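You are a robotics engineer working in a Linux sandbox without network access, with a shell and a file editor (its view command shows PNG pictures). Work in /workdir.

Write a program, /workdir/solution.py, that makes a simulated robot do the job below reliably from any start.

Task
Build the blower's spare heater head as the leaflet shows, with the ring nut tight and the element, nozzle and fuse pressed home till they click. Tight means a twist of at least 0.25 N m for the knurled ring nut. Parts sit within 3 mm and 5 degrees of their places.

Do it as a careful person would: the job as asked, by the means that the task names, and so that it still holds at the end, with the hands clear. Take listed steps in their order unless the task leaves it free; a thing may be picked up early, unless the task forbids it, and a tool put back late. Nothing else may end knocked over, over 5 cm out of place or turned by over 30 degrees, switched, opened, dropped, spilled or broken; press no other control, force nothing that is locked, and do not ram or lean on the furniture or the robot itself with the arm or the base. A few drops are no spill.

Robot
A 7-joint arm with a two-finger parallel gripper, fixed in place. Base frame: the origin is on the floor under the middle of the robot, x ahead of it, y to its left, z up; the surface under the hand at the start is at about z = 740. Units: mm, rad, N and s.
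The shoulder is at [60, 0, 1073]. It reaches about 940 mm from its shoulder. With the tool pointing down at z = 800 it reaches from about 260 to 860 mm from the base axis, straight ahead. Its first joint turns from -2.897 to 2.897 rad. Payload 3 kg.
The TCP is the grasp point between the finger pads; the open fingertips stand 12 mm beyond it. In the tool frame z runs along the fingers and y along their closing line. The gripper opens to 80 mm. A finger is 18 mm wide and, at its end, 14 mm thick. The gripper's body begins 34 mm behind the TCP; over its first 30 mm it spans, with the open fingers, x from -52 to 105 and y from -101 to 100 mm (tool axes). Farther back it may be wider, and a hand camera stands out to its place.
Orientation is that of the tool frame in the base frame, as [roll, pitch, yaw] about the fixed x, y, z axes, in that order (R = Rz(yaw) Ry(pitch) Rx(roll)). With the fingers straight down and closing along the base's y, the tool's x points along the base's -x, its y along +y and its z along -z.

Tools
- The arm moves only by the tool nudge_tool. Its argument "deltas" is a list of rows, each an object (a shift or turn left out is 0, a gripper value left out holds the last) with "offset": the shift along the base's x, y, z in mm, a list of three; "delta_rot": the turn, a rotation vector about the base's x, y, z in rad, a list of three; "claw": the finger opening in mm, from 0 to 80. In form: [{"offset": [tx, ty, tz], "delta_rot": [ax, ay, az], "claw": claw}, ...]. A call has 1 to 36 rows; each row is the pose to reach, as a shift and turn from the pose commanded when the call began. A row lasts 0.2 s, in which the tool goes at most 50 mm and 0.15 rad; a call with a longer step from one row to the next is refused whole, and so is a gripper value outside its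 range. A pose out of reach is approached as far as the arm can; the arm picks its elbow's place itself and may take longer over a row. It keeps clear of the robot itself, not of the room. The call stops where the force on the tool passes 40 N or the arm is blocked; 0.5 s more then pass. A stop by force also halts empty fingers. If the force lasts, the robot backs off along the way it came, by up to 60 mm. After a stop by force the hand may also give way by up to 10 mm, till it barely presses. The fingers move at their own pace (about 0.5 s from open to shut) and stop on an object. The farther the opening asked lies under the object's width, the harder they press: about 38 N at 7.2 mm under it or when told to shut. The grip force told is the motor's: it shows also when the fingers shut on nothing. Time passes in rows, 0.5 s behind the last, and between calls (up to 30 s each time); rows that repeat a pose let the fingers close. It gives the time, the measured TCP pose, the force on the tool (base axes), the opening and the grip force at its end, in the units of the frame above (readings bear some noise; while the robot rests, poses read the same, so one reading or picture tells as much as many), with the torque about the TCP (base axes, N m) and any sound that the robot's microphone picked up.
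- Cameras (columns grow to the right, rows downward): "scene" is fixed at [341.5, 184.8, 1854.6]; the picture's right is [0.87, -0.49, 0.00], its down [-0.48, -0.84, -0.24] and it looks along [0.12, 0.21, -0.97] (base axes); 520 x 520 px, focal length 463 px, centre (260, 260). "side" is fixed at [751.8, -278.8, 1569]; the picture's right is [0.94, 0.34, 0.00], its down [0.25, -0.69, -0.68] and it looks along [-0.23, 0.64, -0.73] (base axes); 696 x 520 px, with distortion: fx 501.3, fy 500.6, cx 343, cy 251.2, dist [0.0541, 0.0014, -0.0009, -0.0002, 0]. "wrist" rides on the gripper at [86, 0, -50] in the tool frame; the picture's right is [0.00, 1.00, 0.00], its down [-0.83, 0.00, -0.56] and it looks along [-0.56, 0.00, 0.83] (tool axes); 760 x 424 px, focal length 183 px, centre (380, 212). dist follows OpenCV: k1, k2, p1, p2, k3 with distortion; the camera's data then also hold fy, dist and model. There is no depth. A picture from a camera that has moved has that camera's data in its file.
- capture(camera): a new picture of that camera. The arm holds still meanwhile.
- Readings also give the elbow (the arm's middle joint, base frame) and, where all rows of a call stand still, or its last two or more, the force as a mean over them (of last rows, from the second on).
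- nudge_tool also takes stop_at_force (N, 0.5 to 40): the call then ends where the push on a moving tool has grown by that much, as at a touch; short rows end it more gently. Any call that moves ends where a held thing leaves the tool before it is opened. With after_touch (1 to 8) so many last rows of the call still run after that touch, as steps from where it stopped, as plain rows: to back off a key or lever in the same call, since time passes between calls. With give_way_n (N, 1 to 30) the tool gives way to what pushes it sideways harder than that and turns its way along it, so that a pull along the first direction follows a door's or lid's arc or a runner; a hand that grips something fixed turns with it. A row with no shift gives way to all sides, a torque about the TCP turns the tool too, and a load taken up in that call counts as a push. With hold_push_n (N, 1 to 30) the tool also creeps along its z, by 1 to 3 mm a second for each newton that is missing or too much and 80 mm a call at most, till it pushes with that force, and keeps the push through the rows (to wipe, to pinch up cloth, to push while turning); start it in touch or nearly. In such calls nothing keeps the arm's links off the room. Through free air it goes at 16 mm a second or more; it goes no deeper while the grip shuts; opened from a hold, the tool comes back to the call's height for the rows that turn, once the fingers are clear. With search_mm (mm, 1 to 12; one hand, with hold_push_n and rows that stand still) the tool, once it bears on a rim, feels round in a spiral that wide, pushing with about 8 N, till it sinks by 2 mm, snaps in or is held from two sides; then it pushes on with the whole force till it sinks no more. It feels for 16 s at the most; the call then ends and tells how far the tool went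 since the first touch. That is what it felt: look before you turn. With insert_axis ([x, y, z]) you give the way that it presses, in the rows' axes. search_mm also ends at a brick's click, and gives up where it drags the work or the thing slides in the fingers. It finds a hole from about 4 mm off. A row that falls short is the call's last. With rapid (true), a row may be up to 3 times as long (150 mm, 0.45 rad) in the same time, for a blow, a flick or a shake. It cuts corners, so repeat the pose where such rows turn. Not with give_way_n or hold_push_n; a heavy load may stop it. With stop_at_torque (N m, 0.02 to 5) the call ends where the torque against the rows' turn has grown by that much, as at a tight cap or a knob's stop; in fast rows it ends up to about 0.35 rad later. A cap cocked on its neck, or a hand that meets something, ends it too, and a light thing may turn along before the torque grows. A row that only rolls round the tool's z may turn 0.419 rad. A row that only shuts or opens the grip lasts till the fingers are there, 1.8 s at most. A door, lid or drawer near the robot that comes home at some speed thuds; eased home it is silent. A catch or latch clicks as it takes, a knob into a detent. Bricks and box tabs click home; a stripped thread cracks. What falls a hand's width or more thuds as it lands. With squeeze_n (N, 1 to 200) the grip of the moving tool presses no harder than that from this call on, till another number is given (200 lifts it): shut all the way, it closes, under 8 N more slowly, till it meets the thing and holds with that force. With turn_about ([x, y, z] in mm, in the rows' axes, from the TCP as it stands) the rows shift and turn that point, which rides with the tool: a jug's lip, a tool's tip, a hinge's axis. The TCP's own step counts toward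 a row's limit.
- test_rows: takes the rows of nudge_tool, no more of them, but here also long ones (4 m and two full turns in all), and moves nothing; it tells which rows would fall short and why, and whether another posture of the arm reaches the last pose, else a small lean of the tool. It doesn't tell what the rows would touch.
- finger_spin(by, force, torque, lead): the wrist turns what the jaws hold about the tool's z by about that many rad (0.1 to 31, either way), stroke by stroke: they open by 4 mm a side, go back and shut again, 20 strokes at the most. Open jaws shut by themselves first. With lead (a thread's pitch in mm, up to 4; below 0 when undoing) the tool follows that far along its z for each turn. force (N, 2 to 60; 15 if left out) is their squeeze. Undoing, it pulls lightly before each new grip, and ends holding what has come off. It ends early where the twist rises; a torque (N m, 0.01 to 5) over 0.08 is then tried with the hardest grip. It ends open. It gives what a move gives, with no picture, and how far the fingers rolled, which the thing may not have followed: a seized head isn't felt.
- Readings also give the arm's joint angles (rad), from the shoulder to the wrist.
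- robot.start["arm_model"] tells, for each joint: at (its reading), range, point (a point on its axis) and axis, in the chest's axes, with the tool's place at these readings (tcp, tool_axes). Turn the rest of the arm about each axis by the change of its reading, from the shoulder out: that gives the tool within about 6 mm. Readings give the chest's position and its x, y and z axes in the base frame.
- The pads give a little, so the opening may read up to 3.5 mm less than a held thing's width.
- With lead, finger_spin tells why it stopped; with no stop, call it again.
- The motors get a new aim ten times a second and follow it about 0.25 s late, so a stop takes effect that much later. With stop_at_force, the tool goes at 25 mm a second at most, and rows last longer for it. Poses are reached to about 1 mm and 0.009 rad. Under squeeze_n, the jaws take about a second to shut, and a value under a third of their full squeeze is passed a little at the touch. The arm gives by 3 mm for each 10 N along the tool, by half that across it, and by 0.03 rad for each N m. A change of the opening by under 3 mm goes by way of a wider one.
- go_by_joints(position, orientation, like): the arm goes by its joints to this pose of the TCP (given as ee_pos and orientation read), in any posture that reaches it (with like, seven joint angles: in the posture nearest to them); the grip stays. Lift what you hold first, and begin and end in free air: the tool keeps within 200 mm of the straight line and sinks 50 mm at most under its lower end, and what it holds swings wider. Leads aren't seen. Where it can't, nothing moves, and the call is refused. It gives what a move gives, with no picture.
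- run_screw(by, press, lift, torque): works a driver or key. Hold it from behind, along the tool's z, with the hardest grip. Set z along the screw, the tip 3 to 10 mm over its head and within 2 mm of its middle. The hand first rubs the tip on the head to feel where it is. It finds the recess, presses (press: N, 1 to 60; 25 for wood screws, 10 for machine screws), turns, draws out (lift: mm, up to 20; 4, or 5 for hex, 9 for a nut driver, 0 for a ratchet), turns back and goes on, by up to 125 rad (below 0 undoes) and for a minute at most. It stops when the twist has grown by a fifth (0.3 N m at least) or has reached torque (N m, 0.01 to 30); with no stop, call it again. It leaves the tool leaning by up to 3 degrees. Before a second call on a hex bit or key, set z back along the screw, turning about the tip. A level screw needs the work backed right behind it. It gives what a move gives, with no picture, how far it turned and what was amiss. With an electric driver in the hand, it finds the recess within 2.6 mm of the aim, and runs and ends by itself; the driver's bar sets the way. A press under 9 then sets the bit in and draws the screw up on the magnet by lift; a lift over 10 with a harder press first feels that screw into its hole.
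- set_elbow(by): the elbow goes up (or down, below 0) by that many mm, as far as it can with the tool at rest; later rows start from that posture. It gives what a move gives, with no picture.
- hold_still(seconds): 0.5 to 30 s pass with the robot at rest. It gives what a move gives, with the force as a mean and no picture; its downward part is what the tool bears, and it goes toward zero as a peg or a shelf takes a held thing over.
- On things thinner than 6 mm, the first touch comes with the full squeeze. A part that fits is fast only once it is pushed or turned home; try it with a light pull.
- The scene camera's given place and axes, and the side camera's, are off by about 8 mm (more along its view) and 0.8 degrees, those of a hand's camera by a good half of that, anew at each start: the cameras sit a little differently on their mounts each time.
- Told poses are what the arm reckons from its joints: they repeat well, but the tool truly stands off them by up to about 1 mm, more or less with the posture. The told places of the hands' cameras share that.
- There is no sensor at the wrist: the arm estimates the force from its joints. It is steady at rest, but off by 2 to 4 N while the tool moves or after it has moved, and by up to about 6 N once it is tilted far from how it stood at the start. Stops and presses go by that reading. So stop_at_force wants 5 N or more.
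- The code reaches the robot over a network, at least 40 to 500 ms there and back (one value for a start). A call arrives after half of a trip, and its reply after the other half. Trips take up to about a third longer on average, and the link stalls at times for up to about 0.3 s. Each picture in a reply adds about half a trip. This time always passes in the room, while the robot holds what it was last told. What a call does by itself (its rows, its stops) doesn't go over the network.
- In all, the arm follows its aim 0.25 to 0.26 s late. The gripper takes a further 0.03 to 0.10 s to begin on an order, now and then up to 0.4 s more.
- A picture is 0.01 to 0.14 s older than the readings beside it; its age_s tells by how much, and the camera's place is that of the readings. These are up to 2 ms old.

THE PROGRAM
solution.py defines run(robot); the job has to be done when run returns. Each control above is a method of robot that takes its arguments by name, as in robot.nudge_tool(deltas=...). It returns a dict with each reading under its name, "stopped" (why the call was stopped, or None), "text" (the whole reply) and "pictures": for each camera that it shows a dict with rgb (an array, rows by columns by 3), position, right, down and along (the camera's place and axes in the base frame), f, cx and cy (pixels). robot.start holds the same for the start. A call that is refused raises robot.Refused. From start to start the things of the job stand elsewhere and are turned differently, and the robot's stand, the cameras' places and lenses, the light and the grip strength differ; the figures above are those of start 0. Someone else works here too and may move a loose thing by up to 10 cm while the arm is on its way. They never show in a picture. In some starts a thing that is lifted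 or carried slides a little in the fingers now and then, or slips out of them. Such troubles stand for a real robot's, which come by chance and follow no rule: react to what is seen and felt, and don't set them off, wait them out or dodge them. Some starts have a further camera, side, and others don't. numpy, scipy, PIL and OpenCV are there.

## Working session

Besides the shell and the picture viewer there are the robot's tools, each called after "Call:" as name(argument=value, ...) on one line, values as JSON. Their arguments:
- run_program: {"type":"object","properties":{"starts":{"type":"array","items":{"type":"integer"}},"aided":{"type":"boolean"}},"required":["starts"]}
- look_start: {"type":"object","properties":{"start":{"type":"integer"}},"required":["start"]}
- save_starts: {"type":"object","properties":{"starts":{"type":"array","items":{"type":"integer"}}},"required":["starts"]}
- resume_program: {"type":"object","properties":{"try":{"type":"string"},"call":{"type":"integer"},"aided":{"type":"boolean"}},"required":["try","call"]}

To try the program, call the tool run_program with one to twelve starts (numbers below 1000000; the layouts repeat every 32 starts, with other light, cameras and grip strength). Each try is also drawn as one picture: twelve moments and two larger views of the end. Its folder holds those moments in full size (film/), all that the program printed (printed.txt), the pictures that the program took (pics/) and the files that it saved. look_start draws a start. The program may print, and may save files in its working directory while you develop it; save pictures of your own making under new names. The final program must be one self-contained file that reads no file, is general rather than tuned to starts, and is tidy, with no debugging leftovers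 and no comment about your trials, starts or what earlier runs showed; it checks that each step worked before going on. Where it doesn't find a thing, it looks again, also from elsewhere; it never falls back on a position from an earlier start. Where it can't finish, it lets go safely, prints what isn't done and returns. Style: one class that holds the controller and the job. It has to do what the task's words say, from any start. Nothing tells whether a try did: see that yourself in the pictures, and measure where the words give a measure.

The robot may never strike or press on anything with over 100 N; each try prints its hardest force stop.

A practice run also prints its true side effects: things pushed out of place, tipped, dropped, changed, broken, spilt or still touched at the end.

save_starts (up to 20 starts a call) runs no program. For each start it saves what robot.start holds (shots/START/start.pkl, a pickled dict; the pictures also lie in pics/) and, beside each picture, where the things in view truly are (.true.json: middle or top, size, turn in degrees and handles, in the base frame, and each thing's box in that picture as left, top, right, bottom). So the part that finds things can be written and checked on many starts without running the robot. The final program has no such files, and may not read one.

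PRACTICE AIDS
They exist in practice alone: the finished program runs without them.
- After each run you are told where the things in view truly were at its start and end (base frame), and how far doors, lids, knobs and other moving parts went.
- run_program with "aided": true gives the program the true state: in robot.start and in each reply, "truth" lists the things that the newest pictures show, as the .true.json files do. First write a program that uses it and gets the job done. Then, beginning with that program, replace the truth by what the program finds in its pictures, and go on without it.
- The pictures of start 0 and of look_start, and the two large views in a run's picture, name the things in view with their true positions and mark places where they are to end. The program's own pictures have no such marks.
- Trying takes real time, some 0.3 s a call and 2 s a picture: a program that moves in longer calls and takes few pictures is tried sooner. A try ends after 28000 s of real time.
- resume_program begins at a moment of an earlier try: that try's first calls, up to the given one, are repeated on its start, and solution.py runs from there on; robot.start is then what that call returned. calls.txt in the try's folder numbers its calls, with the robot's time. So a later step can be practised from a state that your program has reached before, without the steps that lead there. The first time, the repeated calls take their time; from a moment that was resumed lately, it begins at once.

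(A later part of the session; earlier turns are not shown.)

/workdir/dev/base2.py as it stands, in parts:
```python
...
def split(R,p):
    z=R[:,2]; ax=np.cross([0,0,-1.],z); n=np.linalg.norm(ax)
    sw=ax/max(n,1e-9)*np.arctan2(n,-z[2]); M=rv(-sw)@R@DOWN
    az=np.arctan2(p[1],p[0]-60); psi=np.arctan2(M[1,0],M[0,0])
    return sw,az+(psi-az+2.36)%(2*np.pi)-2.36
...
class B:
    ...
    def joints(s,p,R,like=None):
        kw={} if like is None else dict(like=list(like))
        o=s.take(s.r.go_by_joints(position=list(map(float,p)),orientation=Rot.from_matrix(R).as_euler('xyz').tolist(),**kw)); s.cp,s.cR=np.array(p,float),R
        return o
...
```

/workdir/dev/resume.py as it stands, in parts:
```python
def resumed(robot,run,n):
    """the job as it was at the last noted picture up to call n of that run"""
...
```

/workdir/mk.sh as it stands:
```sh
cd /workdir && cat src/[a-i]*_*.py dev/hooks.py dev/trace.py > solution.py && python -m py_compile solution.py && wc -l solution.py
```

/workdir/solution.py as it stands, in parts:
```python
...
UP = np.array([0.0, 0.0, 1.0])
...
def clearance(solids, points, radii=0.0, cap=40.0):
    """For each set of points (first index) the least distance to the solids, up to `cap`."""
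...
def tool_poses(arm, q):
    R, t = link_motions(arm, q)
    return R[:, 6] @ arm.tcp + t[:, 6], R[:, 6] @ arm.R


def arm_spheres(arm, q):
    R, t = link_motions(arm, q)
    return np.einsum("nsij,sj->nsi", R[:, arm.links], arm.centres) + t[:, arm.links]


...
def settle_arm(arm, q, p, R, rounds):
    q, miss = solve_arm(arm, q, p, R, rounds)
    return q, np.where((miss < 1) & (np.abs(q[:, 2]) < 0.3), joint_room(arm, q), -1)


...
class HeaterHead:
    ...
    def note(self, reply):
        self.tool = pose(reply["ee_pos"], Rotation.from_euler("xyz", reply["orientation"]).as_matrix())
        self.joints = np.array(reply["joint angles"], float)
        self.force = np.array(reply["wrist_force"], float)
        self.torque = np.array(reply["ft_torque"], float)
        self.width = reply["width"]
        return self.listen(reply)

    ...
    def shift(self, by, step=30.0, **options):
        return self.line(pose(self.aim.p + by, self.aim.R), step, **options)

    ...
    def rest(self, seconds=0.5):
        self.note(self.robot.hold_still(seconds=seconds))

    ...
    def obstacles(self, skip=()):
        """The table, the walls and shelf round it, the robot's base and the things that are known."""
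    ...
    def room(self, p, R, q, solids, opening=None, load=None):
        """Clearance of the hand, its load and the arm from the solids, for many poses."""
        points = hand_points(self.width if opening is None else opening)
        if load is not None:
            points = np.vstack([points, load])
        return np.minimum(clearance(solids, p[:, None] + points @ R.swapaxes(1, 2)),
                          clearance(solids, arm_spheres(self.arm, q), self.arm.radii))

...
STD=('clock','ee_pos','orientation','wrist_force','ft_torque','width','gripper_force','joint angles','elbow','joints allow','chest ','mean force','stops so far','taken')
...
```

Call:
run_program(starts=[145,119,120,121,122,123,124,125,126,127])

```text
start 145: the program ran to its end; ended at 953 s after 426 calls; force stops 0; side effects: none; picture: runs/037_start145/film.png
truly, at the start (base frame, mm): heater housing middle [476.0, 528.0, 778.0], turned 120.0 degrees; mica sleeve middle [432.0, 786.0, 785.0], turned 166.0 degrees; diffuser disc middle [417.0, 697.0, 746.0], turned -17.0 degrees; ribbed guard middle [610.0, 424.0, 800.0], turned -57.0 degrees; heating element middle [263.0, 740.0, 810.0], turned -58.0 degrees; knurled ring nut middle [774.0, 487.0, 750.0], turned 48.0 degrees; copper nozzle middle [797.0, 231.0, 772.0], turned -149.0 degrees; thermal fuse middle [622.0, 493.0, 760.0], turned 170.0 degrees; element board middle [198.0, 759.0, 757.0], turned -58.0 degrees
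truly, at the end (base frame, mm): heater housing middle [477.0, 528.0, 778.0], turned 116.0 degrees; mica sleeve middle [492.0, 518.0, 849.0], turned 165.0 degrees; diffuser disc middle [492.0, 518.0, 902.0], turned -19.0 degrees; ribbed guard middle [492.0, 519.0, 876.0], turned -60.0 degrees; heating element middle [493.0, 519.0, 853.0], turned -64.0 degrees; knurled ring nut middle [493.0, 519.0, 814.0], turned 31.0 degrees; copper nozzle middle [492.0, 519.0, 947.0], turned -167.0 degrees; thermal fuse middle [465.0, 574.0, 791.0], turned 46.0 degrees; guard board middle [694.0, 284.0, 755.0], turned -43.0 degrees; element board middle [198.0, 759.0, 757.0], turned -58.0 degrees
The heater head is built.
952 s

start 119: the program ran to its end; ended at 849 s after 427 calls; force stops 0; side effects: none; picture: runs/037_start119/film.png
truly, at the start (base frame, mm): heater housing middle [483.0, 357.0, 778.0], turned 123.0 degrees; mica sleeve middle [557.0, 461.0, 785.0], turned -101.0 degrees; diffuser disc middle [258.0, 746.0, 746.0], turned 141.0 degrees; ribbed guard middle [669.0, 454.0, 800.0], turned -92.0 degrees; heating element middle [407.0, 588.0, 810.0], turned -45.0 degrees; knurled ring nut middle [680.0, 300.0, 750.0], turned -141.0 degrees; copper nozzle middle [917.0, 81.0, 775.0], turned -154.0 degrees; thermal fuse middle [801.0, 93.0, 769.0], turned -80.0 degrees; element board middle [339.0, 591.0, 757.0], turned -45.0 degrees
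truly, at the end (base frame, mm): heater housing middle [484.0, 357.0, 778.0], turned 121.0 degrees; mica sleeve middle [500.0, 349.0, 849.0], turned -99.0 degrees; diffuser disc middle [500.0, 349.0, 902.0], turned 142.0 degrees; ribbed guard middle [500.0, 349.0, 876.0], turned -89.0 degrees; heating element middle [500.0, 349.0, 853.0], turned -59.0 degrees; knurled ring nut middle [500.0, 349.0, 814.0], turned -153.0 degrees; copper nozzle middle [500.0, 350.0, 947.0], turned -151.0 degrees; thermal fuse middle [468.0, 402.0, 791.0], turned -121.0 degrees; element board middle [339.0, 591.0, 757.0], turned -45.0 degrees
The heater head is built.
849 s

start 120: the program ran to its end; ended at 881 s after 474 calls; force stops 0; side effects: none; picture: runs/037_start120/film.png
truly, at the start (base frame, mm): heater housing middle [643.0, 451.0, 778.0], turned -111.0 degrees; mica sleeve middle [495.0, 495.0, 785.0], turned -2.0 degrees; diffuser disc middle [434.0, 691.0, 754.0], turned 19.0 degrees; ribbed guard middle [936.0, 230.0, 809.0], turned 141.0 degrees; heating element middle [383.0, 710.0, 810.0], turned -23.0 degrees; knurled ring nut middle [852.0, 145.0, 759.0], turned 2.0 degrees; copper nozzle middle [680.0, 284.0, 766.0], turned 106.0 degrees; thermal fuse middle [880.0, 296.0, 769.0], turned 137.0 degrees
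truly, at the end (base frame, mm): heater housing middle [637.0, 450.0, 778.0], turned -120.0 degrees; mica sleeve middle [636.0, 468.0, 849.0], turned -18.0 degrees; diffuser disc middle [636.0, 468.0, 902.0], turned 9.0 degrees; ribbed guard middle [636.0, 469.0, 876.0], turned 170.0 degrees; heating element middle [636.0, 468.0, 853.0], turned -121.0 degrees; knurled ring nut middle [636.0, 468.0, 814.0], turned -33.0 degrees; copper nozzle middle [636.0, 469.0, 947.0], turned 106.0 degrees; thermal fuse middle [605.0, 415.0, 791.0], turned 138.0 degrees; heel seat middle [465.0, 559.0, 538.0], turned -39.0 degrees; guard board middle [867.0, 190.0, 755.0], turned -44.0 degrees; element board middle [319.0, 688.0, 757.0], turned -23.0 degrees
The heater head is built.
881 s

start 121: the program ran to its end; ended at 1361 s after 819 calls; force stops 0; side effects: none; picture: runs/037_start121/film.png
truly, at the start (base frame, mm): heater housing middle [648.0, 544.0, 778.0], turned 170.0 degrees; mica sleeve middle [484.0, 589.0, 785.0], turned -159.0 degrees; diffuser disc middle [190.0, 778.0, 746.0], turned 88.0 degrees; ribbed guard middle [497.0, 307.0, 800.0], turned -98.0 degrees; heating element middle [362.0, 628.0, 810.0], turned -67.0 degrees; knurled ring nut middle [464.0, 207.0, 750.0], turned -18.0 degrees; copper nozzle middle [867.0, 243.0, 766.0], turned -34.0 degrees; thermal fuse middle [389.0, 529.0, 760.0], turned 114.0 degrees; guard board middle [742.0, 174.0, 755.0], turned -45.0 degrees
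truly, at the end (base frame, mm): heater housing middle [649.0, 545.0, 778.0], turned 166.0 degrees; mica sleeve middle [666.0, 551.0, 849.0], turned -98.0 degrees; diffuser disc middle [665.0, 550.0, 902.0], turned 61.0 degrees; ribbed guard middle [666.0, 550.0, 876.0], turned -22.0 degrees; heating element middle [666.0, 551.0, 853.0], turned -13.0 degrees; knurled ring nut middle [666.0, 551.0, 814.0], turned 55.0 degrees; copper nozzle middle [666.0, 551.0, 948.0], turned -33.0 degrees; thermal fuse middle [606.0, 566.0, 791.0], turned 131.0 degrees; element board middle [300.0, 656.0, 757.0], turned -67.0 degrees; guard board middle [742.0, 174.0, 755.0], turned -45.0 degrees; heater leaflet middle [512.0, 877.0, 873.0], turned -45.0 degrees
The heater head is built.
1361 s

start 122: the program ran to its end; ended at 818 s after 462 calls; force stops 0; side effects: none; picture: runs/037_start122/film.png
truly, at the start (base frame, mm): heater housing middle [695.0, 96.0, 778.0], turned -88.0 degrees; mica sleeve middle [633.0, 179.0, 768.0], turned -171.0 degrees; diffuser disc middle [493.0, 141.0, 746.0], turned -20.0 degrees; ribbed guard middle [737.0, -421.0, 800.0], turned -78.0 degrees; heating element middle [687.0, 281.0, 810.0], turned -97.0 degrees; knurled ring nut middle [533.0, -246.0, 758.0], turned -168.0 degrees; copper nozzle middle [492.0, -370.0, 771.0], turned -65.0 degrees; thermal fuse middle [644.0, -48.0, 760.0], turned -59.0 degrees; guard board middle [598.0, -352.0, 755.0], turned -90.0 degrees
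truly, at the end (base frame, mm): heater housing middle [693.0, 96.0, 778.0], turned -90.0 degrees; mica sleeve middle [683.0, 111.0, 849.0], turned 126.0 degrees; diffuser disc middle [683.0, 111.0, 902.0], turned -21.0 degrees; ribbed guard middle [683.0, 111.0, 876.0], turned -78.0 degrees; heating element middle [683.0, 111.0, 853.0], turned -90.0 degrees; knurled ring nut middle [683.0, 111.0, 814.0], turned 167.0 degrees; copper nozzle middle [683.0, 111.0, 947.0], turned -53.0 degrees; thermal fuse middle [683.0, 49.0, 791.0], turned -57.0 degrees; element board middle [648.0, 336.0, 757.0], turned -97.0 degrees; heater leaflet middle [877.0, 283.0, 873.0], turned -90.0 degrees; guard board middle [598.0, -352.0, 755.0], turned -90.0 degrees
The heater head is built.
818 s

start 123: the program ran to its end; ended at 805 s after 433 calls; force stops 0; side effects: none; picture: runs/037_start123/film.png
truly, at the start (base frame, mm): heater housing middle [485.0, -13.0, 778.0], turned 134.0 degrees; mica sleeve middle [550.0, 383.0, 794.0], turned 100.0 degrees; diffuser disc middle [615.0, 130.0, 746.0], turned -142.0 degrees; ribbed guard middle [691.0, -478.0, 809.0], turned 81.0 degrees; heating element middle [614.0, 274.0, 810.0], turned -95.0 degrees; knurled ring nut middle [416.0, -178.0, 750.0], turned 152.0 degrees; copper nozzle middle [678.0, -199.0, 766.0], turned -83.0 degrees; thermal fuse middle [737.0, -8.0, 760.0], turned -142.0 degrees; element board middle [573.0, 327.0, 757.0], turned -95.0 degrees
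truly, at the end (base frame, mm): heater housing middle [485.0, -13.0, 778.0], turned 133.0 degrees; mica sleeve middle [502.0, -17.0, 849.0], turned 99.0 degrees; diffuser disc middle [502.0, -17.0, 902.0], turned -145.0 degrees; ribbed guard middle [502.0, -17.0, 876.0], turned 79.0 degrees; heating element middle [502.0, -17.0, 853.0], turned -48.0 degrees; knurled ring nut middle [502.0, -17.0, 814.0], turned 139.0 degrees; copper nozzle middle [502.0, -17.0, 947.0], turned -84.0 degrees; thermal fuse middle [460.0, 29.0, 791.0], turned 83.0 degrees; element board middle [573.0, 327.0, 757.0], turned -95.0 degrees
The heater head is built.
805 s

start 124: the program ran to its end; ended at 755 s after 413 calls; force stops 0; side effects: none; picture: runs/037_start124/film.png
truly, at the start (base frame, mm): heater housing middle [424.0, 467.0, 778.0], turned 135.0 degrees; mica sleeve middle [215.0, 655.0, 794.0], turned -24.0 degrees; diffuser disc middle [274.0, 580.0, 746.0], turned -75.0 degrees; ribbed guard middle [604.0, 436.0, 800.0], turned -130.0 degrees; heating element middle [249.0, 716.0, 810.0], turned -35.0 degrees; knurled ring nut middle [602.0, 5.0, 750.0], turned -53.0 degrees; copper nozzle middle [539.0, 341.0, 766.0], turned -111.0 degrees; thermal fuse middle [597.0, 567.0, 760.0], turned -46.0 degrees
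truly, at the end (base frame, mm): heater housing middle [424.0, 467.0, 778.0], turned 134.0 degrees; mica sleeve middle [441.0, 463.0, 849.0], turned -24.0 degrees; diffuser disc middle [441.0, 463.0, 902.0], turned -74.0 degrees; ribbed guard middle [441.0, 464.0, 876.0], turned -137.0 degrees; heating element middle [441.0, 464.0, 853.0], turned -46.0 degrees; knurled ring nut middle [441.0, 464.0, 814.0], turned -42.0 degrees; copper nozzle middle [441.0, 465.0, 948.0], turned -107.0 degrees; thermal fuse middle [398.0, 508.0, 791.0], turned -151.0 degrees; element board middle [182.0, 708.0, 757.0], turned -35.0 degrees
The heater head is built.
755 s

start 125: the program ran to its end; ended at 1171 s after 598 calls; force stops 0; side effects: none; picture: runs/037_start125/film.png
truly, at the start (base frame, mm): heater housing middle [519.0, 514.0, 778.0], turned 142.0 degrees; mica sleeve middle [371.0, 710.0, 785.0], turned 100.0 degrees; diffuser disc middle [271.0, 321.0, 746.0], turned 113.0 degrees; ribbed guard middle [687.0, 500.0, 800.0], turned -144.0 degrees; heating element middle [239.0, 641.0, 810.0], turned -31.0 degrees; knurled ring nut middle [478.0, 236.0, 750.0], turned 119.0 degrees; copper nozzle middle [862.0, 189.0, 771.0], turned -171.0 degrees; thermal fuse middle [644.0, 33.0, 760.0], turned 120.0 degrees; element board middle [172.0, 629.0, 757.0], turned -31.0 degrees
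truly, at the end (base frame, mm): heater housing middle [519.0, 514.0, 778.0], turned 141.0 degrees; mica sleeve middle [537.0, 512.0, 849.0], turned 91.0 degrees; diffuser disc middle [538.0, 513.0, 902.0], turned 114.0 degrees; ribbed guard middle [538.0, 512.0, 876.0], turned -152.0 degrees; heating element middle [537.0, 512.0, 853.0], turned -39.0 degrees; knurled ring nut middle [537.0, 512.0, 814.0], turned 143.0 degrees; copper nozzle middle [538.0, 512.0, 947.0], turned 113.0 degrees; thermal fuse middle [489.0, 551.0, 791.0], turned -174.0 degrees; heater leaflet middle [525.0, 824.0, 873.0], turned -50.0 degrees; element board middle [172.0, 629.0, 757.0], turned -31.0 degrees; guard board middle [728.0, 212.0, 755.0], turned -53.0 degrees
The heater head is built.
1171 s

start 126: the program ran to its end; ended at 946 s after 449 calls; force stops 0; side effects: none; picture: runs/037_start126/film.png
truly, at the start (base frame, mm): heater housing middle [618.0, 460.0, 778.0], turned 38.0 degrees; mica sleeve middle [535.0, 591.0, 785.0], turned -167.0 degrees; diffuser disc middle [416.0, 368.0, 746.0], turned 169.0 degrees; ribbed guard middle [867.0, 222.0, 809.0], turned -119.0 degrees; heating element middle [456.0, 677.0, 810.0], turned -44.0 degrees; knurled ring nut middle [763.0, 67.0, 755.0], turned 144.0 degrees; copper nozzle middle [769.0, 295.0, 766.0], turned 18.0 degrees; thermal fuse middle [952.0, 91.0, 769.0], turned 39.0 degrees
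truly, at the end (base frame, mm): heater housing middle [592.0, 350.0, 778.0], turned 11.0 degrees; mica sleeve middle [579.0, 338.0, 849.0], turned -170.0 degrees; diffuser disc middle [579.0, 337.0, 902.0], turned 164.0 degrees; ribbed guard middle [579.0, 338.0, 876.0], turned -122.0 degrees; heating element middle [579.0, 338.0, 853.0], turned 11.0 degrees; knurled ring nut middle [579.0, 338.0, 814.0], turned 129.0 degrees; copper nozzle middle [579.0, 338.0, 947.0], turned 13.0 degrees; thermal fuse middle [640.0, 350.0, 791.0], turned 138.0 degrees; element board middle [388.0, 679.0, 757.0], turned -44.0 degrees; guard board middle [873.0, 112.0, 755.0], turned -49.0 degrees
The heater head is built.
946 s

start 127: the program ran to its end; ended at 1032 s after 603 calls; force stops 0; side effects: none; picture: runs/037_start127/film.png
truly, at the start (base frame, mm): heater housing middle [633.0, 463.0, 778.0], turned -142.0 degrees; mica sleeve middle [480.0, 678.0, 785.0], turned 99.0 degrees; diffuser disc middle [327.0, 343.0, 746.0], turned 138.0 degrees; ribbed guard middle [557.0, 350.0, 800.0], turned -43.0 degrees; heating element middle [320.0, 635.0, 810.0], turned -27.0 degrees; knurled ring nut middle [551.0, 216.0, 750.0], turned -62.0 degrees; copper nozzle middle [689.0, 303.0, 766.0], turned 50.0 degrees; thermal fuse middle [497.0, 319.0, 760.0], turned 14.0 degrees
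truly, at the end (base frame, mm): heater housing middle [634.0, 464.0, 778.0], turned -149.0 degrees; mica sleeve middle [641.0, 480.0, 849.0], turned 86.0 degrees; diffuser disc middle [641.0, 480.0, 902.0], turned 128.0 degrees; ribbed guard middle [641.0, 480.0, 876.0], turned -57.0 degrees; heating element middle [641.0, 481.0, 853.0], turned -148.0 degrees; knurled ring nut middle [641.0, 481.0, 814.0], turned -48.0 degrees; copper nozzle middle [641.0, 480.0, 947.0], turned 53.0 degrees; thermal fuse middle [589.0, 448.0, 791.0], turned 71.0 degrees; element board middle [254.0, 618.0, 757.0], turned -27.0 degrees; guard board middle [808.0, 106.0, 755.0], turned -47.0 degrees; heater leaflet middle [544.0, 839.0, 873.0], turned -46.0 degrees
The heater head is built.
1032 s
```

```bash
cd /workdir; for s in 121 125 127 126 120; do r=runs/037_start$s; echo "== $r"; ./lg ${r#runs/} '>>|search|take \w+ False|insert \w+ False|set_down|loss|poke|FAILED|None$|find_pins|shove|handling|slide_h|confirm False|wrench|plan_strokes' | grep -v 'measure_grip\|heard: snap\|height_of' | cut -c1-130 | awk '/stopped in row/{n++; next} {if(n) print "   (" n " stops)"; n=0; print}' | head -50; done
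```

```text
== runs/037_start121
 28 41.7 plan_strokes 1 3.56 2.79
 113 211.6 confirm False disc [190. 777.8 746.3] y0.2 t0.0 d[0. 0. 0.] sup 0.13/66
 113 211.6 take disc False c0.5 w44.9 q[1.33 1.01 0.05 1.21 0.36 0.76 -1.25]
 129 241.5 search disc [155.2 815.8 747.2] y0.4 t16.5
 178 334.6 confirm False sleeve [664.9 551.1 850.] y169.8 t0.0 d[0. 0. 0.] sup 0.23/20
 250 466.7 insert nut False c1
 256 479.1 plan_strokes 1 3.56 2.79
 370 704.9 wrench 0.08
 383 723.3 wrench 0.16
 396 741.5 wrench 0.19
 409 759.7 wrench 0.02
 422 777.5 wrench 0.36
 435 796.5 wrench 0.11
 448 814.3 wrench 0.51
 457 825.5 wrench 0.10
 466 835.3 wrench 0.28
 479 852.9 wrench 0.15
 492 870.5 wrench 0.16
 505 890.1 wrench 0.25
 518 909.5 wrench 0.21
 531 928.3 wrench 0.12
 544 946.1 wrench 0.08
 557 964.0 wrench 0.16
 570 981.9 wrench 0.06
 579 1000.8 plan_strokes 1 3.56 2.79
 600 1040.9 wrench 0.30
 613 1058.7 wrench 0.40
 626 1076.8 wrench -0.18
 639 1094.6 wrench 0.34
 652 1113.0 wrench 0.44
 661 1123.3 wrench 0.27
 670 1133.1 wrench 0.02
 683 1152.1 wrench -0.02
 696 1170.0 wrench 0.54
 705 1179.7 wrench 0.21
 714 1189.3 wrench 0.48
== runs/037_start125
 28 41.8 plan_strokes 1 3.58 2.24
 210 362.7 insert nut False c1
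 218 378.8 plan_strokes 1 3.58 2.24
 290 544.3 wrench -0.04
 303 563.6 wrench 0.39
 316 582.9 wrench 0.54
 325 593.7 wrench 0.57
 353 651.7 search nozzle [923.2 233.3 765.6] y-1.5 t0.0
 360 665.7 plan_grasp nozzle None
 360 665.7 plan_shove nozzle None
 370 698.7 search nozzle [924.3 233.6 763.5] y-0.0 t0.0
 377 712.2 plan_grasp nozzle None
 377 712.2 plan_shove nozzle None
 387 746.2 search nozzle [924.3 233.7 764.] y-0.0 t0.0
 394 759.6 plan_grasp nozzle None
 394 759.6 plan_shove nozzle None
 404 794.2 search nozzle [923.9 233.9 763.6] y-0.0 t0.0
 410 806.3 plan_shove nozzle None
 410 806.3 plan_grasp nozzle None
 410 806.3 plan_shove nozzle None
 421 850.6 search nozzle [923.9 234. 763.9] y-0.0 t0.0
 427 861.7 plan_grasp nozzle None
 427 861.7 plan_shove nozzle None
 436 887.2 search nozzle [924.1 233.8 763.8] y-0.0 t0.0
 442 898.3 plan_grasp nozzle None
 442 898.3 plan_shove nozzle None
 453 926.4 search nozzle [924.4 233.6 764.] y-0.0 t0.0
 459 937.6 plan_grasp nozzle None
 459 937.6 plan_handling nozzle [-9.7 -0. 17.84] ax50.00 c8.9
   (1 stops)
 477 976.0 set_down nozzle [475.9 302.6 766.6] y-89.9 t0.1
 485 988.8 plan_shove nozzle (True array([482. 301. 804.]) array([0. 0. -1.]) array([-0.97 0.26 0.]))
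   (1 stops)
 501 1019.5 search nozzle [471.3 304.4 764.1] y0.0 t0.0
== runs/037_start127
 28 42.6 plan_strokes 1 3.52 2.32
 213 370.2 insert nut False c1
 221 387.0 plan_strokes 1 3.52 2.32
 298 551.4 wrench -0.05
 311 568.9 wrench 0.03
 324 587.5 wrench 0.46
 333 598.4 wrench 0.01
 342 607.8 wrench 0.16
 355 627.3 wrench 0.11
 368 646.3 wrench 0.24
 381 665.6 wrench 0.10
 394 686.4 wrench -0.23
 407 707.3 wrench 0.19
 420 726.4 wrench 0.25
 433 746.1 wrench -0.02
 446 765.7 wrench 0.07
 455 784.6 plan_strokes 1 3.52 2.32
 >> 459 803.2 ['the forearm leant on something up to 31 N' 'hardest press of base trunk or arm so far: 31 N']
 >> 460 804.3 ['the forearm leant on something up to 30 N' 'hardest press of base trunk or arm so far: 31 N']
   (1 stops)
 >> 463 808.7 ['hardest press of base trunk or arm so far: 44 N']
 >> 464 809.8 ['hardest press of base trunk or arm so far: 44 N']
 >> 466 815.2 ['hardest press of base trunk or arm so far: 44 N']
 >> 467 816.7 ['hardest press of base trunk or arm so far: 44 N']
 >> 468 817.8 ['hardest press of base trunk or arm so far: 44 N']
 >> 470 823.9 ['hardest press of base trunk or arm so far: 44 N']
 >> 471 825.0 ['hardest press of base trunk or arm so far: 44 N']
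 472 825.0 plan_strokes 1 3.52 2.32
 >> 473 836.5 ['hardest press of base trunk or arm so far: 44 N']
 >> 474 837.5 ['hardest press of base trunk or arm so far: 44 N']
 >> 476 843.4 ['hardest press of base trunk or arm so far: 44 N']
 >> 477 844.5 ['hardest press of base trunk or arm so far: 44 N']
 >> 479 846.0 ['hardest press of base trunk or arm so far: 44 N']
 >> 480 847.6 ['hardest press of base trunk or arm so far: 44 N']
 >> 481 850.9 ['hardest press of base trunk or arm so far: 44 N']
 >> 482 852.3 ['hardest press of base trunk or arm so far: 44 N']
 >> 483 855.0 ['the forearm leant on something up to 29 N' 'hardest press of base trunk or arm so far: 44 N']
 >> 484 856.5 ['the forearm leant on something up to 35 N' 'hardest press of base trunk or arm so far: 44 N']
 >> 485 857.5 ['the forearm leant on something up to 33 N' 'hardest press of base trunk or arm so far: 44 N']
   (1 stops)
 >> 487 859.3 ['the forearm leant on something up to 9 N' 'hardest press of base trunk or arm so far: 44 N']
 >> 488 860.3 ['hardest press of base trunk or arm so far: 44 N']
   (1 stops)
 489 861.3 wrench 0.82
 >> 490 862.8 ['the forearm leant on something up to 11 N' 'hardest press of base trunk or arm so far: 44 N']
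 >> 491 863.8 ['the forearm leant on something up to 7 N' 'hardest press of base trunk or arm so far: 44 N']
   (1 stops)
 >> 493 865.6 ['the forearm leant on something up to 26 N' 'hardest press of base trunk or arm so far: 44 N']
 >> 494 867.0 ['the forearm leant on something up to 18 N' 'hardest press of base trunk or arm so far: 44 N']
   (1 stops)
== runs/037_start126
 26 46.2 plan_strokes 0 5.47 4.21
 26 46.2 plan_strokes 0 5.68 4.20
 26 46.2 plan_strokes 0 5.72 4.24
 26 46.2 plan_strokes 0 5.65 4.17
 26 46.2 plan_strokes 0 5.68 4.27
 26 46.2 plan_strokes 0 5.55 4.14
 26 46.2 plan_strokes 0 5.68 4.20
 34 96.6 slide_housing [540.7 396.16 740.49] got housing [546.5 394.2 778.2] y37.5 t0.3
 53 134.9 search housing [556.7 405.9 778.] y7.6 t0.0
 70 168.5 search housing [591.8 350.6 778.1] y11.4 t0.0
 77 183.0 plan_strokes 0 5.59 4.11
 265 539.0 insert nut False c1
 272 558.8 plan_strokes 0 5.58 4.11
 341 730.5 wrench 0.50
 350 742.4 wrench 0.57
== runs/037_start120
 28 47.0 plan_strokes 0 3.50 2.31
 214 417.5 plan_strokes 0 3.50 2.31
 290 583.2 wrench 0.00
 303 603.1 wrench 0.14
 316 623.4 wrench 0.51
 325 634.5 wrench 0.33
 334 645.3 wrench 0.32
 347 666.6 wrench 0.41
 356 677.8 wrench 0.37
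 365 688.7 wrench 0.40
```

```bash
cd /workdir && ./lg 037_start127 '.' 218 235 | cut -c1-170;  ./lg 037_start127 '.' 446 560 | grep -v "\['hardest" | cut -c1-170 | head -60; grep -l leant runs/*/log.txt
```

```text
 219 385.9 swing_joints True q[0.69 0.79 0. 1.31 -0.04 0.8 0.13]
 221 387.0 inspect nut [639.5 480.1 821.8] y-141.5 t0.0 sup 0.53
 221 387.0 plan_strokes 1 3.52 2.32
 225 404.6 confirm True housing [633.4 463.1 778.2] y-141.6 t0.0 d[0.19 0.39 -0.] sup 0.58/41
 225 404.6 confirm True guard [639.2 480.2 876.7] y-141.6 t0.0 d[-0.21 0.07 -0.02] sup 0.66/155
 228 411.5 confirm None housing [633.4 463.1 778.2] y-141.6 t0.0 d[0. 0. 0.] sup 0.61/14
 228 411.5 confirm True guard [638.7 479.8 876.7] y-141.6 t0.0 d[-0.55 -0.35 -0.01] sup 0.53/145
 233 421.9 stroke True lag [-0.2 0. -0.1] c1
END ['element' 'sleeve' 'disc' 'guard' 'nut' 'tightening' 'nozzle' 'fuse' 'last check']
 446 765.7 wrench 0.07
 449 769.8 confirm True guard [641. 479.7 876.7] y-141.6 t0.0 d[2.38 -0.09 -0.01] sup 0.68/155
 449 769.8 swing_joints False q[1.45 0.78 -0.84 1.71 -2.54 0.3 0.07]
 455 784.6 inspect housing [633.1 464.1 778.4] y-147.3 t0.0 sup 0.52
 455 784.6 height_of nut 64.4
 455 784.6 plan_strokes 1 3.52 2.32
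 458 797.4 confirm True housing [633.4 463.3 778.4] y-147.4 t0.0 d[0.28 -0.75 -0.] sup 0.53/41
 458 797.4 confirm True guard [640.9 479.9 876.9] y-147.4 t0.0 d[0.35 0.01 -0.01] sup 0.71/158
 >> 459 803.2 ['the forearm leant on something up to 31 N' 'hardest press of base trunk or arm so far: 31 N']
 >> 460 804.3 ['the forearm leant on something up to 30 N' 'hardest press of base trunk or arm so far: 31 N']
 461 804.3 confirm None housing [633.4 463.3 778.4] y-147.4 t0.0 d[0. 0. 0.] sup 0.52/15
 461 804.3 confirm True guard [640.6 479.6 876.8] y-147.4 t0.0 d[-0.35 -0.25 -0.06] sup 0.50/147
 >> 462 806.3 ['the forearm leant on something up to 46 N' 'hardest press of base trunk or arm so far: 44 N' 'stopped in row 2: the arm was blocked (forearm on something 
 465 809.8 confirm True guard [641.1 479.9 876.8] y-147.4 t0.0 d[0.54 0.27 -0.01] sup 0.69/158
 467 816.7 swing_joints True q[0.69 0.45 -0.01 2.11 -0.45 0.52 -1.61]
 472 825.0 inspect housing [632.8 463.9 778.5] y-147.3 t0.0 sup 0.53
 472 825.0 height_of nut 64.3
 472 825.0 plan_strokes 1 3.52 2.32
 475 837.5 confirm True housing [633.3 463.1 778.5] y-147.4 t0.0 d[0.44 -0.74 -0.] sup 0.51/42
 475 837.5 confirm True guard [641. 479.8 876.9] y-147.4 t0.0 d[0.48 0.18 -0.01] sup 0.69/158
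 478 844.5 confirm None housing [633.3 463.1 778.5] y-147.4 t0.0 d[0. 0. 0.] sup 0.44/15
 478 844.5 confirm True guard [640.6 479.7 876.9] y-147.4 t0.0 d[-0.41 -0.07 -0.04] sup 0.52/144
 >> 483 855.0 ['the forearm leant on something up to 29 N' 'hardest press of base trunk or arm so far: 44 N']
 483 855.0 stroke True lag [-0.7 1.5 5.2] c1
 >> 484 856.5 ['the forearm leant on something up to 35 N' 'hardest press of base trunk or arm so far: 44 N']
 >> 485 857.5 ['the forearm leant on something up to 33 N' 'hardest press of base trunk or arm so far: 44 N']
 >> 486 858.3 ['the forearm leant on something up to 46 N' 'hardest press of base trunk or arm so far: 44 N' 'stopped in row 2: the arm was blocked (forearm on something 
 >> 487 859.3 ['the forearm leant on something up to 9 N' 'hardest press of base trunk or arm so far: 44 N']
 >> 489 861.3 ['the forearm leant on something up to 35 N' 'hardest press of base trunk or arm so far: 44 N' 'stopped in row 2: the arm was blocked (forearm on something 
 489 861.3 wrench 0.82
 >> 490 862.8 ['the forearm leant on something up to 11 N' 'hardest press of base trunk or arm so far: 44 N']
 >> 491 863.8 ['the forearm leant on something up to 7 N' 'hardest press of base trunk or arm so far: 44 N']
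 >> 492 864.6 ['the forearm leant on something up to 36 N' 'hardest press of base trunk or arm so far: 44 N' 'stopped in row 2: the arm was blocked (forearm on something 
 >> 493 865.6 ['the forearm leant on something up to 26 N' 'hardest press of base trunk or arm so far: 44 N']
 >> 494 867.0 ['the forearm leant on something up to 18 N' 'hardest press of base trunk or arm so far: 44 N']
 >> 495 867.9 ['the forearm leant on something up to 37 N' 'hardest press of base trunk or arm so far: 44 N' 'stopped in row 2: the arm was blocked (forearm on something 
 495 867.9 wrench 0.66
 >> 496 870.7 ['the forearm leant on something up to 11 N' 'hardest press of base trunk or arm so far: 44 N']
 498 871.8 confirm True guard [641.3 480. 876.8] y-147.4 t0.0 d[0.73 0.3 -0.02] sup 0.66/157
 500 879.9 swing_joints True q[0.69 0.45 -0.02 2.11 -0.44 0.53 -1.63]
 505 887.8 inspect housing [633. 463.9 778.4] y-147.7 t0.0 sup 0.52
 505 887.8 height_of nut 64.2
 505 887.8 tighten done
 507 893.5 swing_joints True q[0.45 0.8 -0.01 1.46 0.01 0.88 0.09]
 511 900.5 swing_joints True q[0.47 0.7 0. 1.64 0. 0.79 -1.97]
 513 901.6 inspect nozzle [688.7 302.8 765.5] y0.0 t0.0 sup 0.61
 516 906.2 confirm True nozzle [688.8 302.9 765.5] y0.0 t0.0 d[0.17 0.08 0.01] sup 0.63/94
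 522 915.9 measure_grip None w46.2 [-0.23 0. 20.96] ax-0.00 -> [0.01 -0.01 20.91] ax-0.06 near 0.65/33 best 0.68 n8 nozzle [688.9 302.8 825.3] y0.0 t0.2
 522 915.9 take nozzle True c0.0 w46.2 q[0.61 0.79 -0.19 1.58 0.19 0.8 -0.97]
 525 920.9 measure_grip None w46.2 [0.01 -0.01 20.91] ax-0.06 -> [0.18 -0.01 20.75] ax-0.11 near 0.67/33 best 0.67 n1 nozzle [640.3 479.8 995.9] y2.3 t0.2
 525 920.9 confirm True housing [633.1 463.9 778.4] y-147.8 t0.0 d[0.06 -0.02 -0.] sup 0.60/134
 525 920.9 confirm True guard [641.2 480.2 876.8] y-147.8 t0.0 d[0.72 -0.17 0.] sup 0.50/128
 525 920.9 line_up [641.18 480.2 740.44] q[0.79 0.75 -0.15 1.16 0.11 1.23 -0.71]
 531 931.1 feed True
 >> 550 949.7 ['heard: snap' 'hardest press of base trunk or arm so far: 44 N']
 551 950.7 press True z 939.8 foot [0.99 -0.01 178.62] c2
 556 955.3 confirm True housing [633.4 464.1 778.4] y-147.8 t0.0 d[0.26 0.14 -0.] sup 0.60/133
 556 955.3 confirm True nozzle [641.4 479.9 947.4] y-147.8 t0.0 d[0.95 -0.42 0.01] sup 0.68/93
 556 955.3 insert nozzle True c2
 558 961.9 swing_joints True q[0.64 0.43 -0.02 2.16 0.02 0.55 0.08]
runs/031_start38/log.txt
runs/034_start85/log.txt
runs/035_start111/log.txt
runs/037_start127/log.txt
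```

View /workdir/runs/037_start127/film.png

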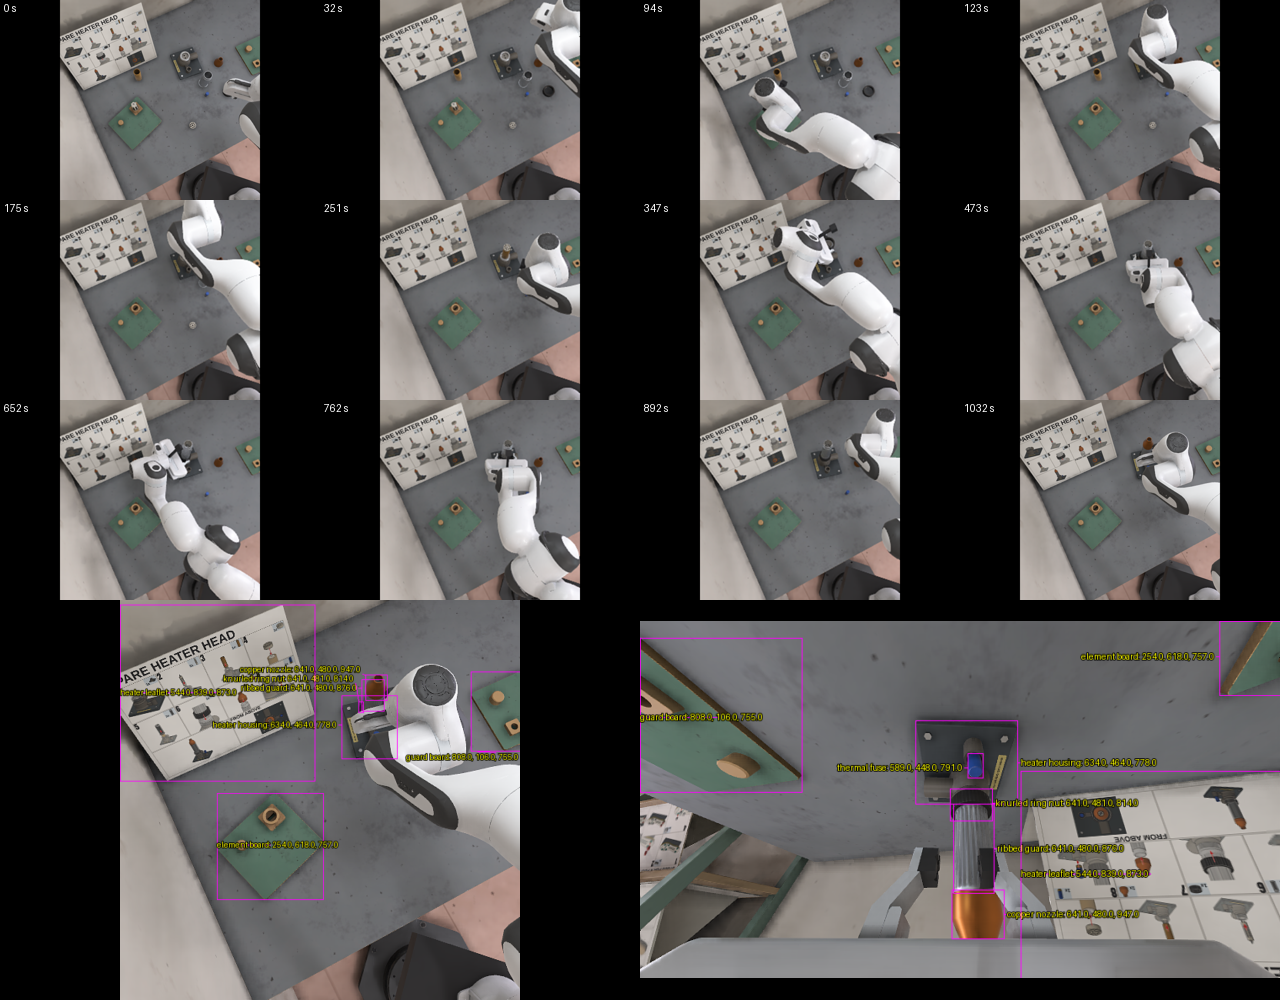

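```bash
cd /workdir && for r in 031_start38 034_start85 035_start111; do echo == $r; grep -B4 -A2 leant runs/$r/log.txt | grep -v "\['hardest" | cut -c1-230 | head -24; done; grep "blocked" runs/037_start127/log.txt | head -1; grep -h "leant" runs/*/log.txt | grep -o "the [a-z ]* leant" | sort | uniq -c
```

```text
== 031_start38
 594 1118.0 swing_joints True q[ 0.51 -0.1   0.02  2.59 -0.25  0.44 -2.49]
 596 1119.1 search fuse [657.3 324.9 745.9] y134.4 t90.0 Tfuse [656.0, 325.0, 748.0] y-46 t90 [739.0, 757.0]
 601 1135.6 swing_joints True q[0.49 0.81 0.   1.54 0.   0.79 0.09]
 603 1136.8 inspect fuse [655.7 324.4 748.2] y132.9 t90.0 sup 0.53 Tfuse [656.0, 325.0, 748.0] y-46 t90 [739.0, 757.0]
   >> 604 1151.0 ['the wrist leant on something, up to 29 N']
 606 1152.1 confirm True fuse [655.7 324.2 748.2] y132.9 t90.0 d[-0.02 -0.22  0.  ] sup 0.50/65 Tfuse [656.0, 325.0, 748.0] y-46 t90 [739.0, 757.0]
 612 1162.0 measure_grip None w14.8 [18.81 -0.   30.41] ax-45.02 -> [18.81 -0.01 30.43] ax-45.02 near 0.54/42 best 0.54 n8  fuse [655.5 324.  808. ] y133.0 t90.0 Tfuse [656.0, 324.0, 808.0] y-46 t90 [798.0, 817.0]
== 034_start85
 191  364.3 search nut [ 738.  -480.1  751.1] y-1.5 t0.0 
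 196  380.7 swing_joints True q[-0.61  0.96 -0.02  1.28 -0.01  0.66  0.11]
 198  382.0 inspect nut [ 738.1 -480.1  750.7] y-1.5 t0.0 sup 0.65 
 202  398.3 confirm True nut [ 738.  -480.   750.7] y-1.5 t0.0 d[-0.13  0.12 -0.01] sup 0.57/116 
   >> 204 403.5 ['the forearm leant on something, up to 9 N']
   >> 205 405.2 ['the forearm leant on something, up to 14 N']
 208  409.6 measure_grip None w55.8 [-18.76  -0.    17.78] ax50.53 -> [-18.98  -0.02  17.71] ax50.70 near 0.69/114 best 0.69 n4  nut [ 736.6 -479.6  807.1] y-1.4 t0.5 
 208  409.6 take nut True c0.5 w55.8 q[-1.2   1.31  0.7   1.26 -1.14  0.01 -2.93]
== 035_start111
 368  673.8 swing_joints True q[-0.36  1.08  0.01  0.98 -0.01  1.09 -1.97]
 370  674.9 inspect fuse [ 789.9 -300.4  760.4] y-0.0 t0.0 sup 0.60 
 371  681.6 swing_joints False q[ 0.1   1.02 -0.64  1.51 -0.82  0.19 -1.43]
 373  682.7 confirm True fuse [ 789.7 -301.   760.4] y-0.0 t0.0 d[-0.15 -0.61  0.  ] sup 0.59/64 
   >> 375 685.5 ['the forearm leant on something, up to 42 N', 'hardest press of base, trunk or arm so far: 39 N', 'stopped in row 6: the arm was blocked (forearm on something outside); the commanded pose is now the measured one']
   >> 376 686.3 ['the forearm leant on something, up to 6 N', 'hardest press of base, trunk or arm so far: 39 N']
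   >> 377 688.3 ['the forearm leant on something, up to 6 N', 'hardest press of base, trunk or arm so far: 39 N']
 377  688.3 take fuse False c0.2 w29.2 q[ 0.1   0.91 -0.63  1.55 -0.8   0.23 -1.5 ]
 377  688.3 swing_joints False q[ 0.1   0.91 -0.63  1.55 -0.8   0.23 -1.5 ]
   >> 462 806.3 ['the forearm leant on something, up to 46 N', 'hardest press of base, trunk or arm so far: 44 N', 'stopped in row 2: the arm was blocked (forearm on something outside); the commanded pose is now the measured one']
     21 the forearm leant
      1 the wrist leant
```

```bash
cd /workdir && cat > dev/w2.py <<'E'


def run(robot):
    spy,job=resumed(robot,'035_start111',371)
    def show(tag,o=None):
        q=job.joints[None]; room=clearance(job.obstacles(),arm_spheres(job.arm,q),job.arm.radii)[0]
        print(tag,job.joints,'elbow',spy.last['elbow'],'tool',job.tool.p,f'arm room {room:.0f}',f"t{spy.last['clock']}",[l for l in spy.last['text'].split('\n') if l and not l.startswith(STD)])
    show('start')
    q,sl=settle_arm(job.arm,job.joints[None],job.aim.p[None],job.aim.R[None],24); print('want',q,sl)
    sw=np.linspace(job.joints,q[0],10); print(job.room(*tool_poses(job.arm,sw),sw,job.obstacles()))
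    for by in (50,200):
        job.note(spy.set_elbow(by=by)); show(f'set {by}')
    job.rest(2); show('rest')
    for k in range(4):
        job.shift(-10*UP,5.); show('down')
    job.note(spy.set_elbow(by=200)); show('set')
    for k in range(3):
        job.shift(40*UP,5.); show('up')
    job.note(spy.set_elbow(by=200)); show('set')
E
sh mk.sh && cat dev/resume.py dev/w2.py >> solution.py
```

```text
2145 solution.py
```

Call:
resume_program(try="035_start111", call=371)

```text
start 111: the program ran to its end; ended at 702 s after 13 calls; force stops 0; side effects: none; picture: runs/038_start111/film.png
truly, at the start (base frame, mm): heater housing middle [538.0, -66.0, 778.0], turned 104.0 degrees; mica sleeve middle [574.0, 188.0, 785.0], turned 42.0 degrees; diffuser disc middle [555.0, 95.0, 746.0], turned -131.0 degrees; ribbed guard middle [718.0, -22.0, 800.0], turned 0.0 degrees; heating element middle [609.0, 306.0, 810.0], turned -90.0 degrees; knurled ring nut middle [497.0, -333.0, 757.0], turned -69.0 degrees; copper nozzle middle [588.0, -376.0, 775.0], turned -103.0 degrees; thermal fuse middle [790.0, -301.0, 760.0], turned 137.0 degrees; guard board middle [598.0, -352.0, 755.0], turned -90.0 degrees
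truly, at the end (base frame, mm): heater housing middle [538.0, -67.0, 778.0], turned 102.0 degrees; mica sleeve middle [550.0, -80.0, 849.0], turned 39.0 degrees; diffuser disc middle [550.0, -79.0, 902.0], turned -132.0 degrees; ribbed guard middle [551.0, -79.0, 876.0], turned -3.0 degrees; heating element middle [551.0, -79.0, 853.0], turned -78.0 degrees; knurled ring nut middle [551.0, -79.0, 814.0], turned -80.0 degrees; copper nozzle middle [551.0, -79.0, 947.0], turned -106.0 degrees; thermal fuse middle [790.0, -301.0, 760.0], turned 137.0 degrees; guard board middle [598.0, -352.0, 755.0], turned -90.0 degrees
start [ 0.1   1.02 -0.64  1.51 -0.82  0.19 -1.43] elbow [367.0, -17.1, 1183.1] tool [ 789.8 -300.5  836.8] arm room -9 t682.8 []
want [[-0.35  0.9  -0.01  1.45 -1.47  0.5  -1.19]] [0.83]
[-8.91 -6.93 -4.03 -0.48  3.65  8.37 13.78 20.03 27.25 35.54]
set 50 [-0.06  0.95 -0.41  1.47 -1.13  0.31 -1.27] elbow [358.2, -51.1, 1196.0] tool [ 789.6 -300.5  836.2] arm room 15 t684.0 ['out of reach, approached as far as the arm can: row 1']
set 200 [-0.18  0.92 -0.25  1.46 -1.29  0.39 -1.22] elbow [351.0, -74.1, 1201.9] tool [ 789.8 -300.3  836.3] arm room 25 t685.1 ['out of reach, approached as far as the arm can: row 1']
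rest [-0.18  0.92 -0.25  1.46 -1.29  0.39 -1.22] elbow [351.0, -74.1, 1201.9] tool [ 789.6 -300.6  836.2] arm room 26 t687.7 []
down [-0.18  0.94 -0.26  1.44 -1.3   0.38 -1.21] elbow [354.0, -73.9, 1195.0] tool [ 789.8 -300.5  826.5] arm room 23 t689.0 []
down [-0.17  0.96 -0.26  1.43 -1.31  0.38 -1.19] elbow [355.9, -73.8, 1189.0] tool [ 789.7 -300.6  816.8] arm room 22 t690.2 []
down [-0.17  0.98 -0.27  1.42 -1.31  0.37 -1.18] elbow [359.1, -73.9, 1181.9] tool [ 789.7 -300.7  806.9] arm room 21 t691.4 []
down [-0.17  1.01 -0.27  1.4  -1.32  0.37 -1.16] elbow [360.8, -74.1, 1175.2] tool [ 789.8 -300.1  796.2] arm room 20 t692.6 []
set [-0.17  1.01 -0.27  1.4  -1.32  0.37 -1.16] elbow [360.8, -74.1, 1175.2] tool [ 789.9 -300.1  796.4] arm room 20 t693.5 ['out of reach, approached as far as the arm can: row 1']
up [-0.18  0.92 -0.26  1.46 -1.29  0.39 -1.22] elbow [351.0, -73.0, 1201.9] tool [ 789.7 -300.2  836.6] arm room 25 t695.9 []
up [-0.19  0.83 -0.23  1.5  -1.25  0.41 -1.3 ] elbow [339.1, -72.0, 1226.1] tool [ 789.5 -300.1  876. ] arm room 32 t698.3 []
up [-0.2   0.75 -0.21  1.54 -1.2   0.43 -1.38] elbow [326.0, -72.1, 1248.2] tool [ 789.4 -300.3  916.2] arm room 40 t700.7 []
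set [-0.2   0.75 -0.21  1.54 -1.2   0.43 -1.38] elbow [325.9, -71.1, 1248.0] tool [ 789.5 -300.2  916.1] arm room 40 t701.6 ['out of reach, approached as far as the arm can: row 1']
```

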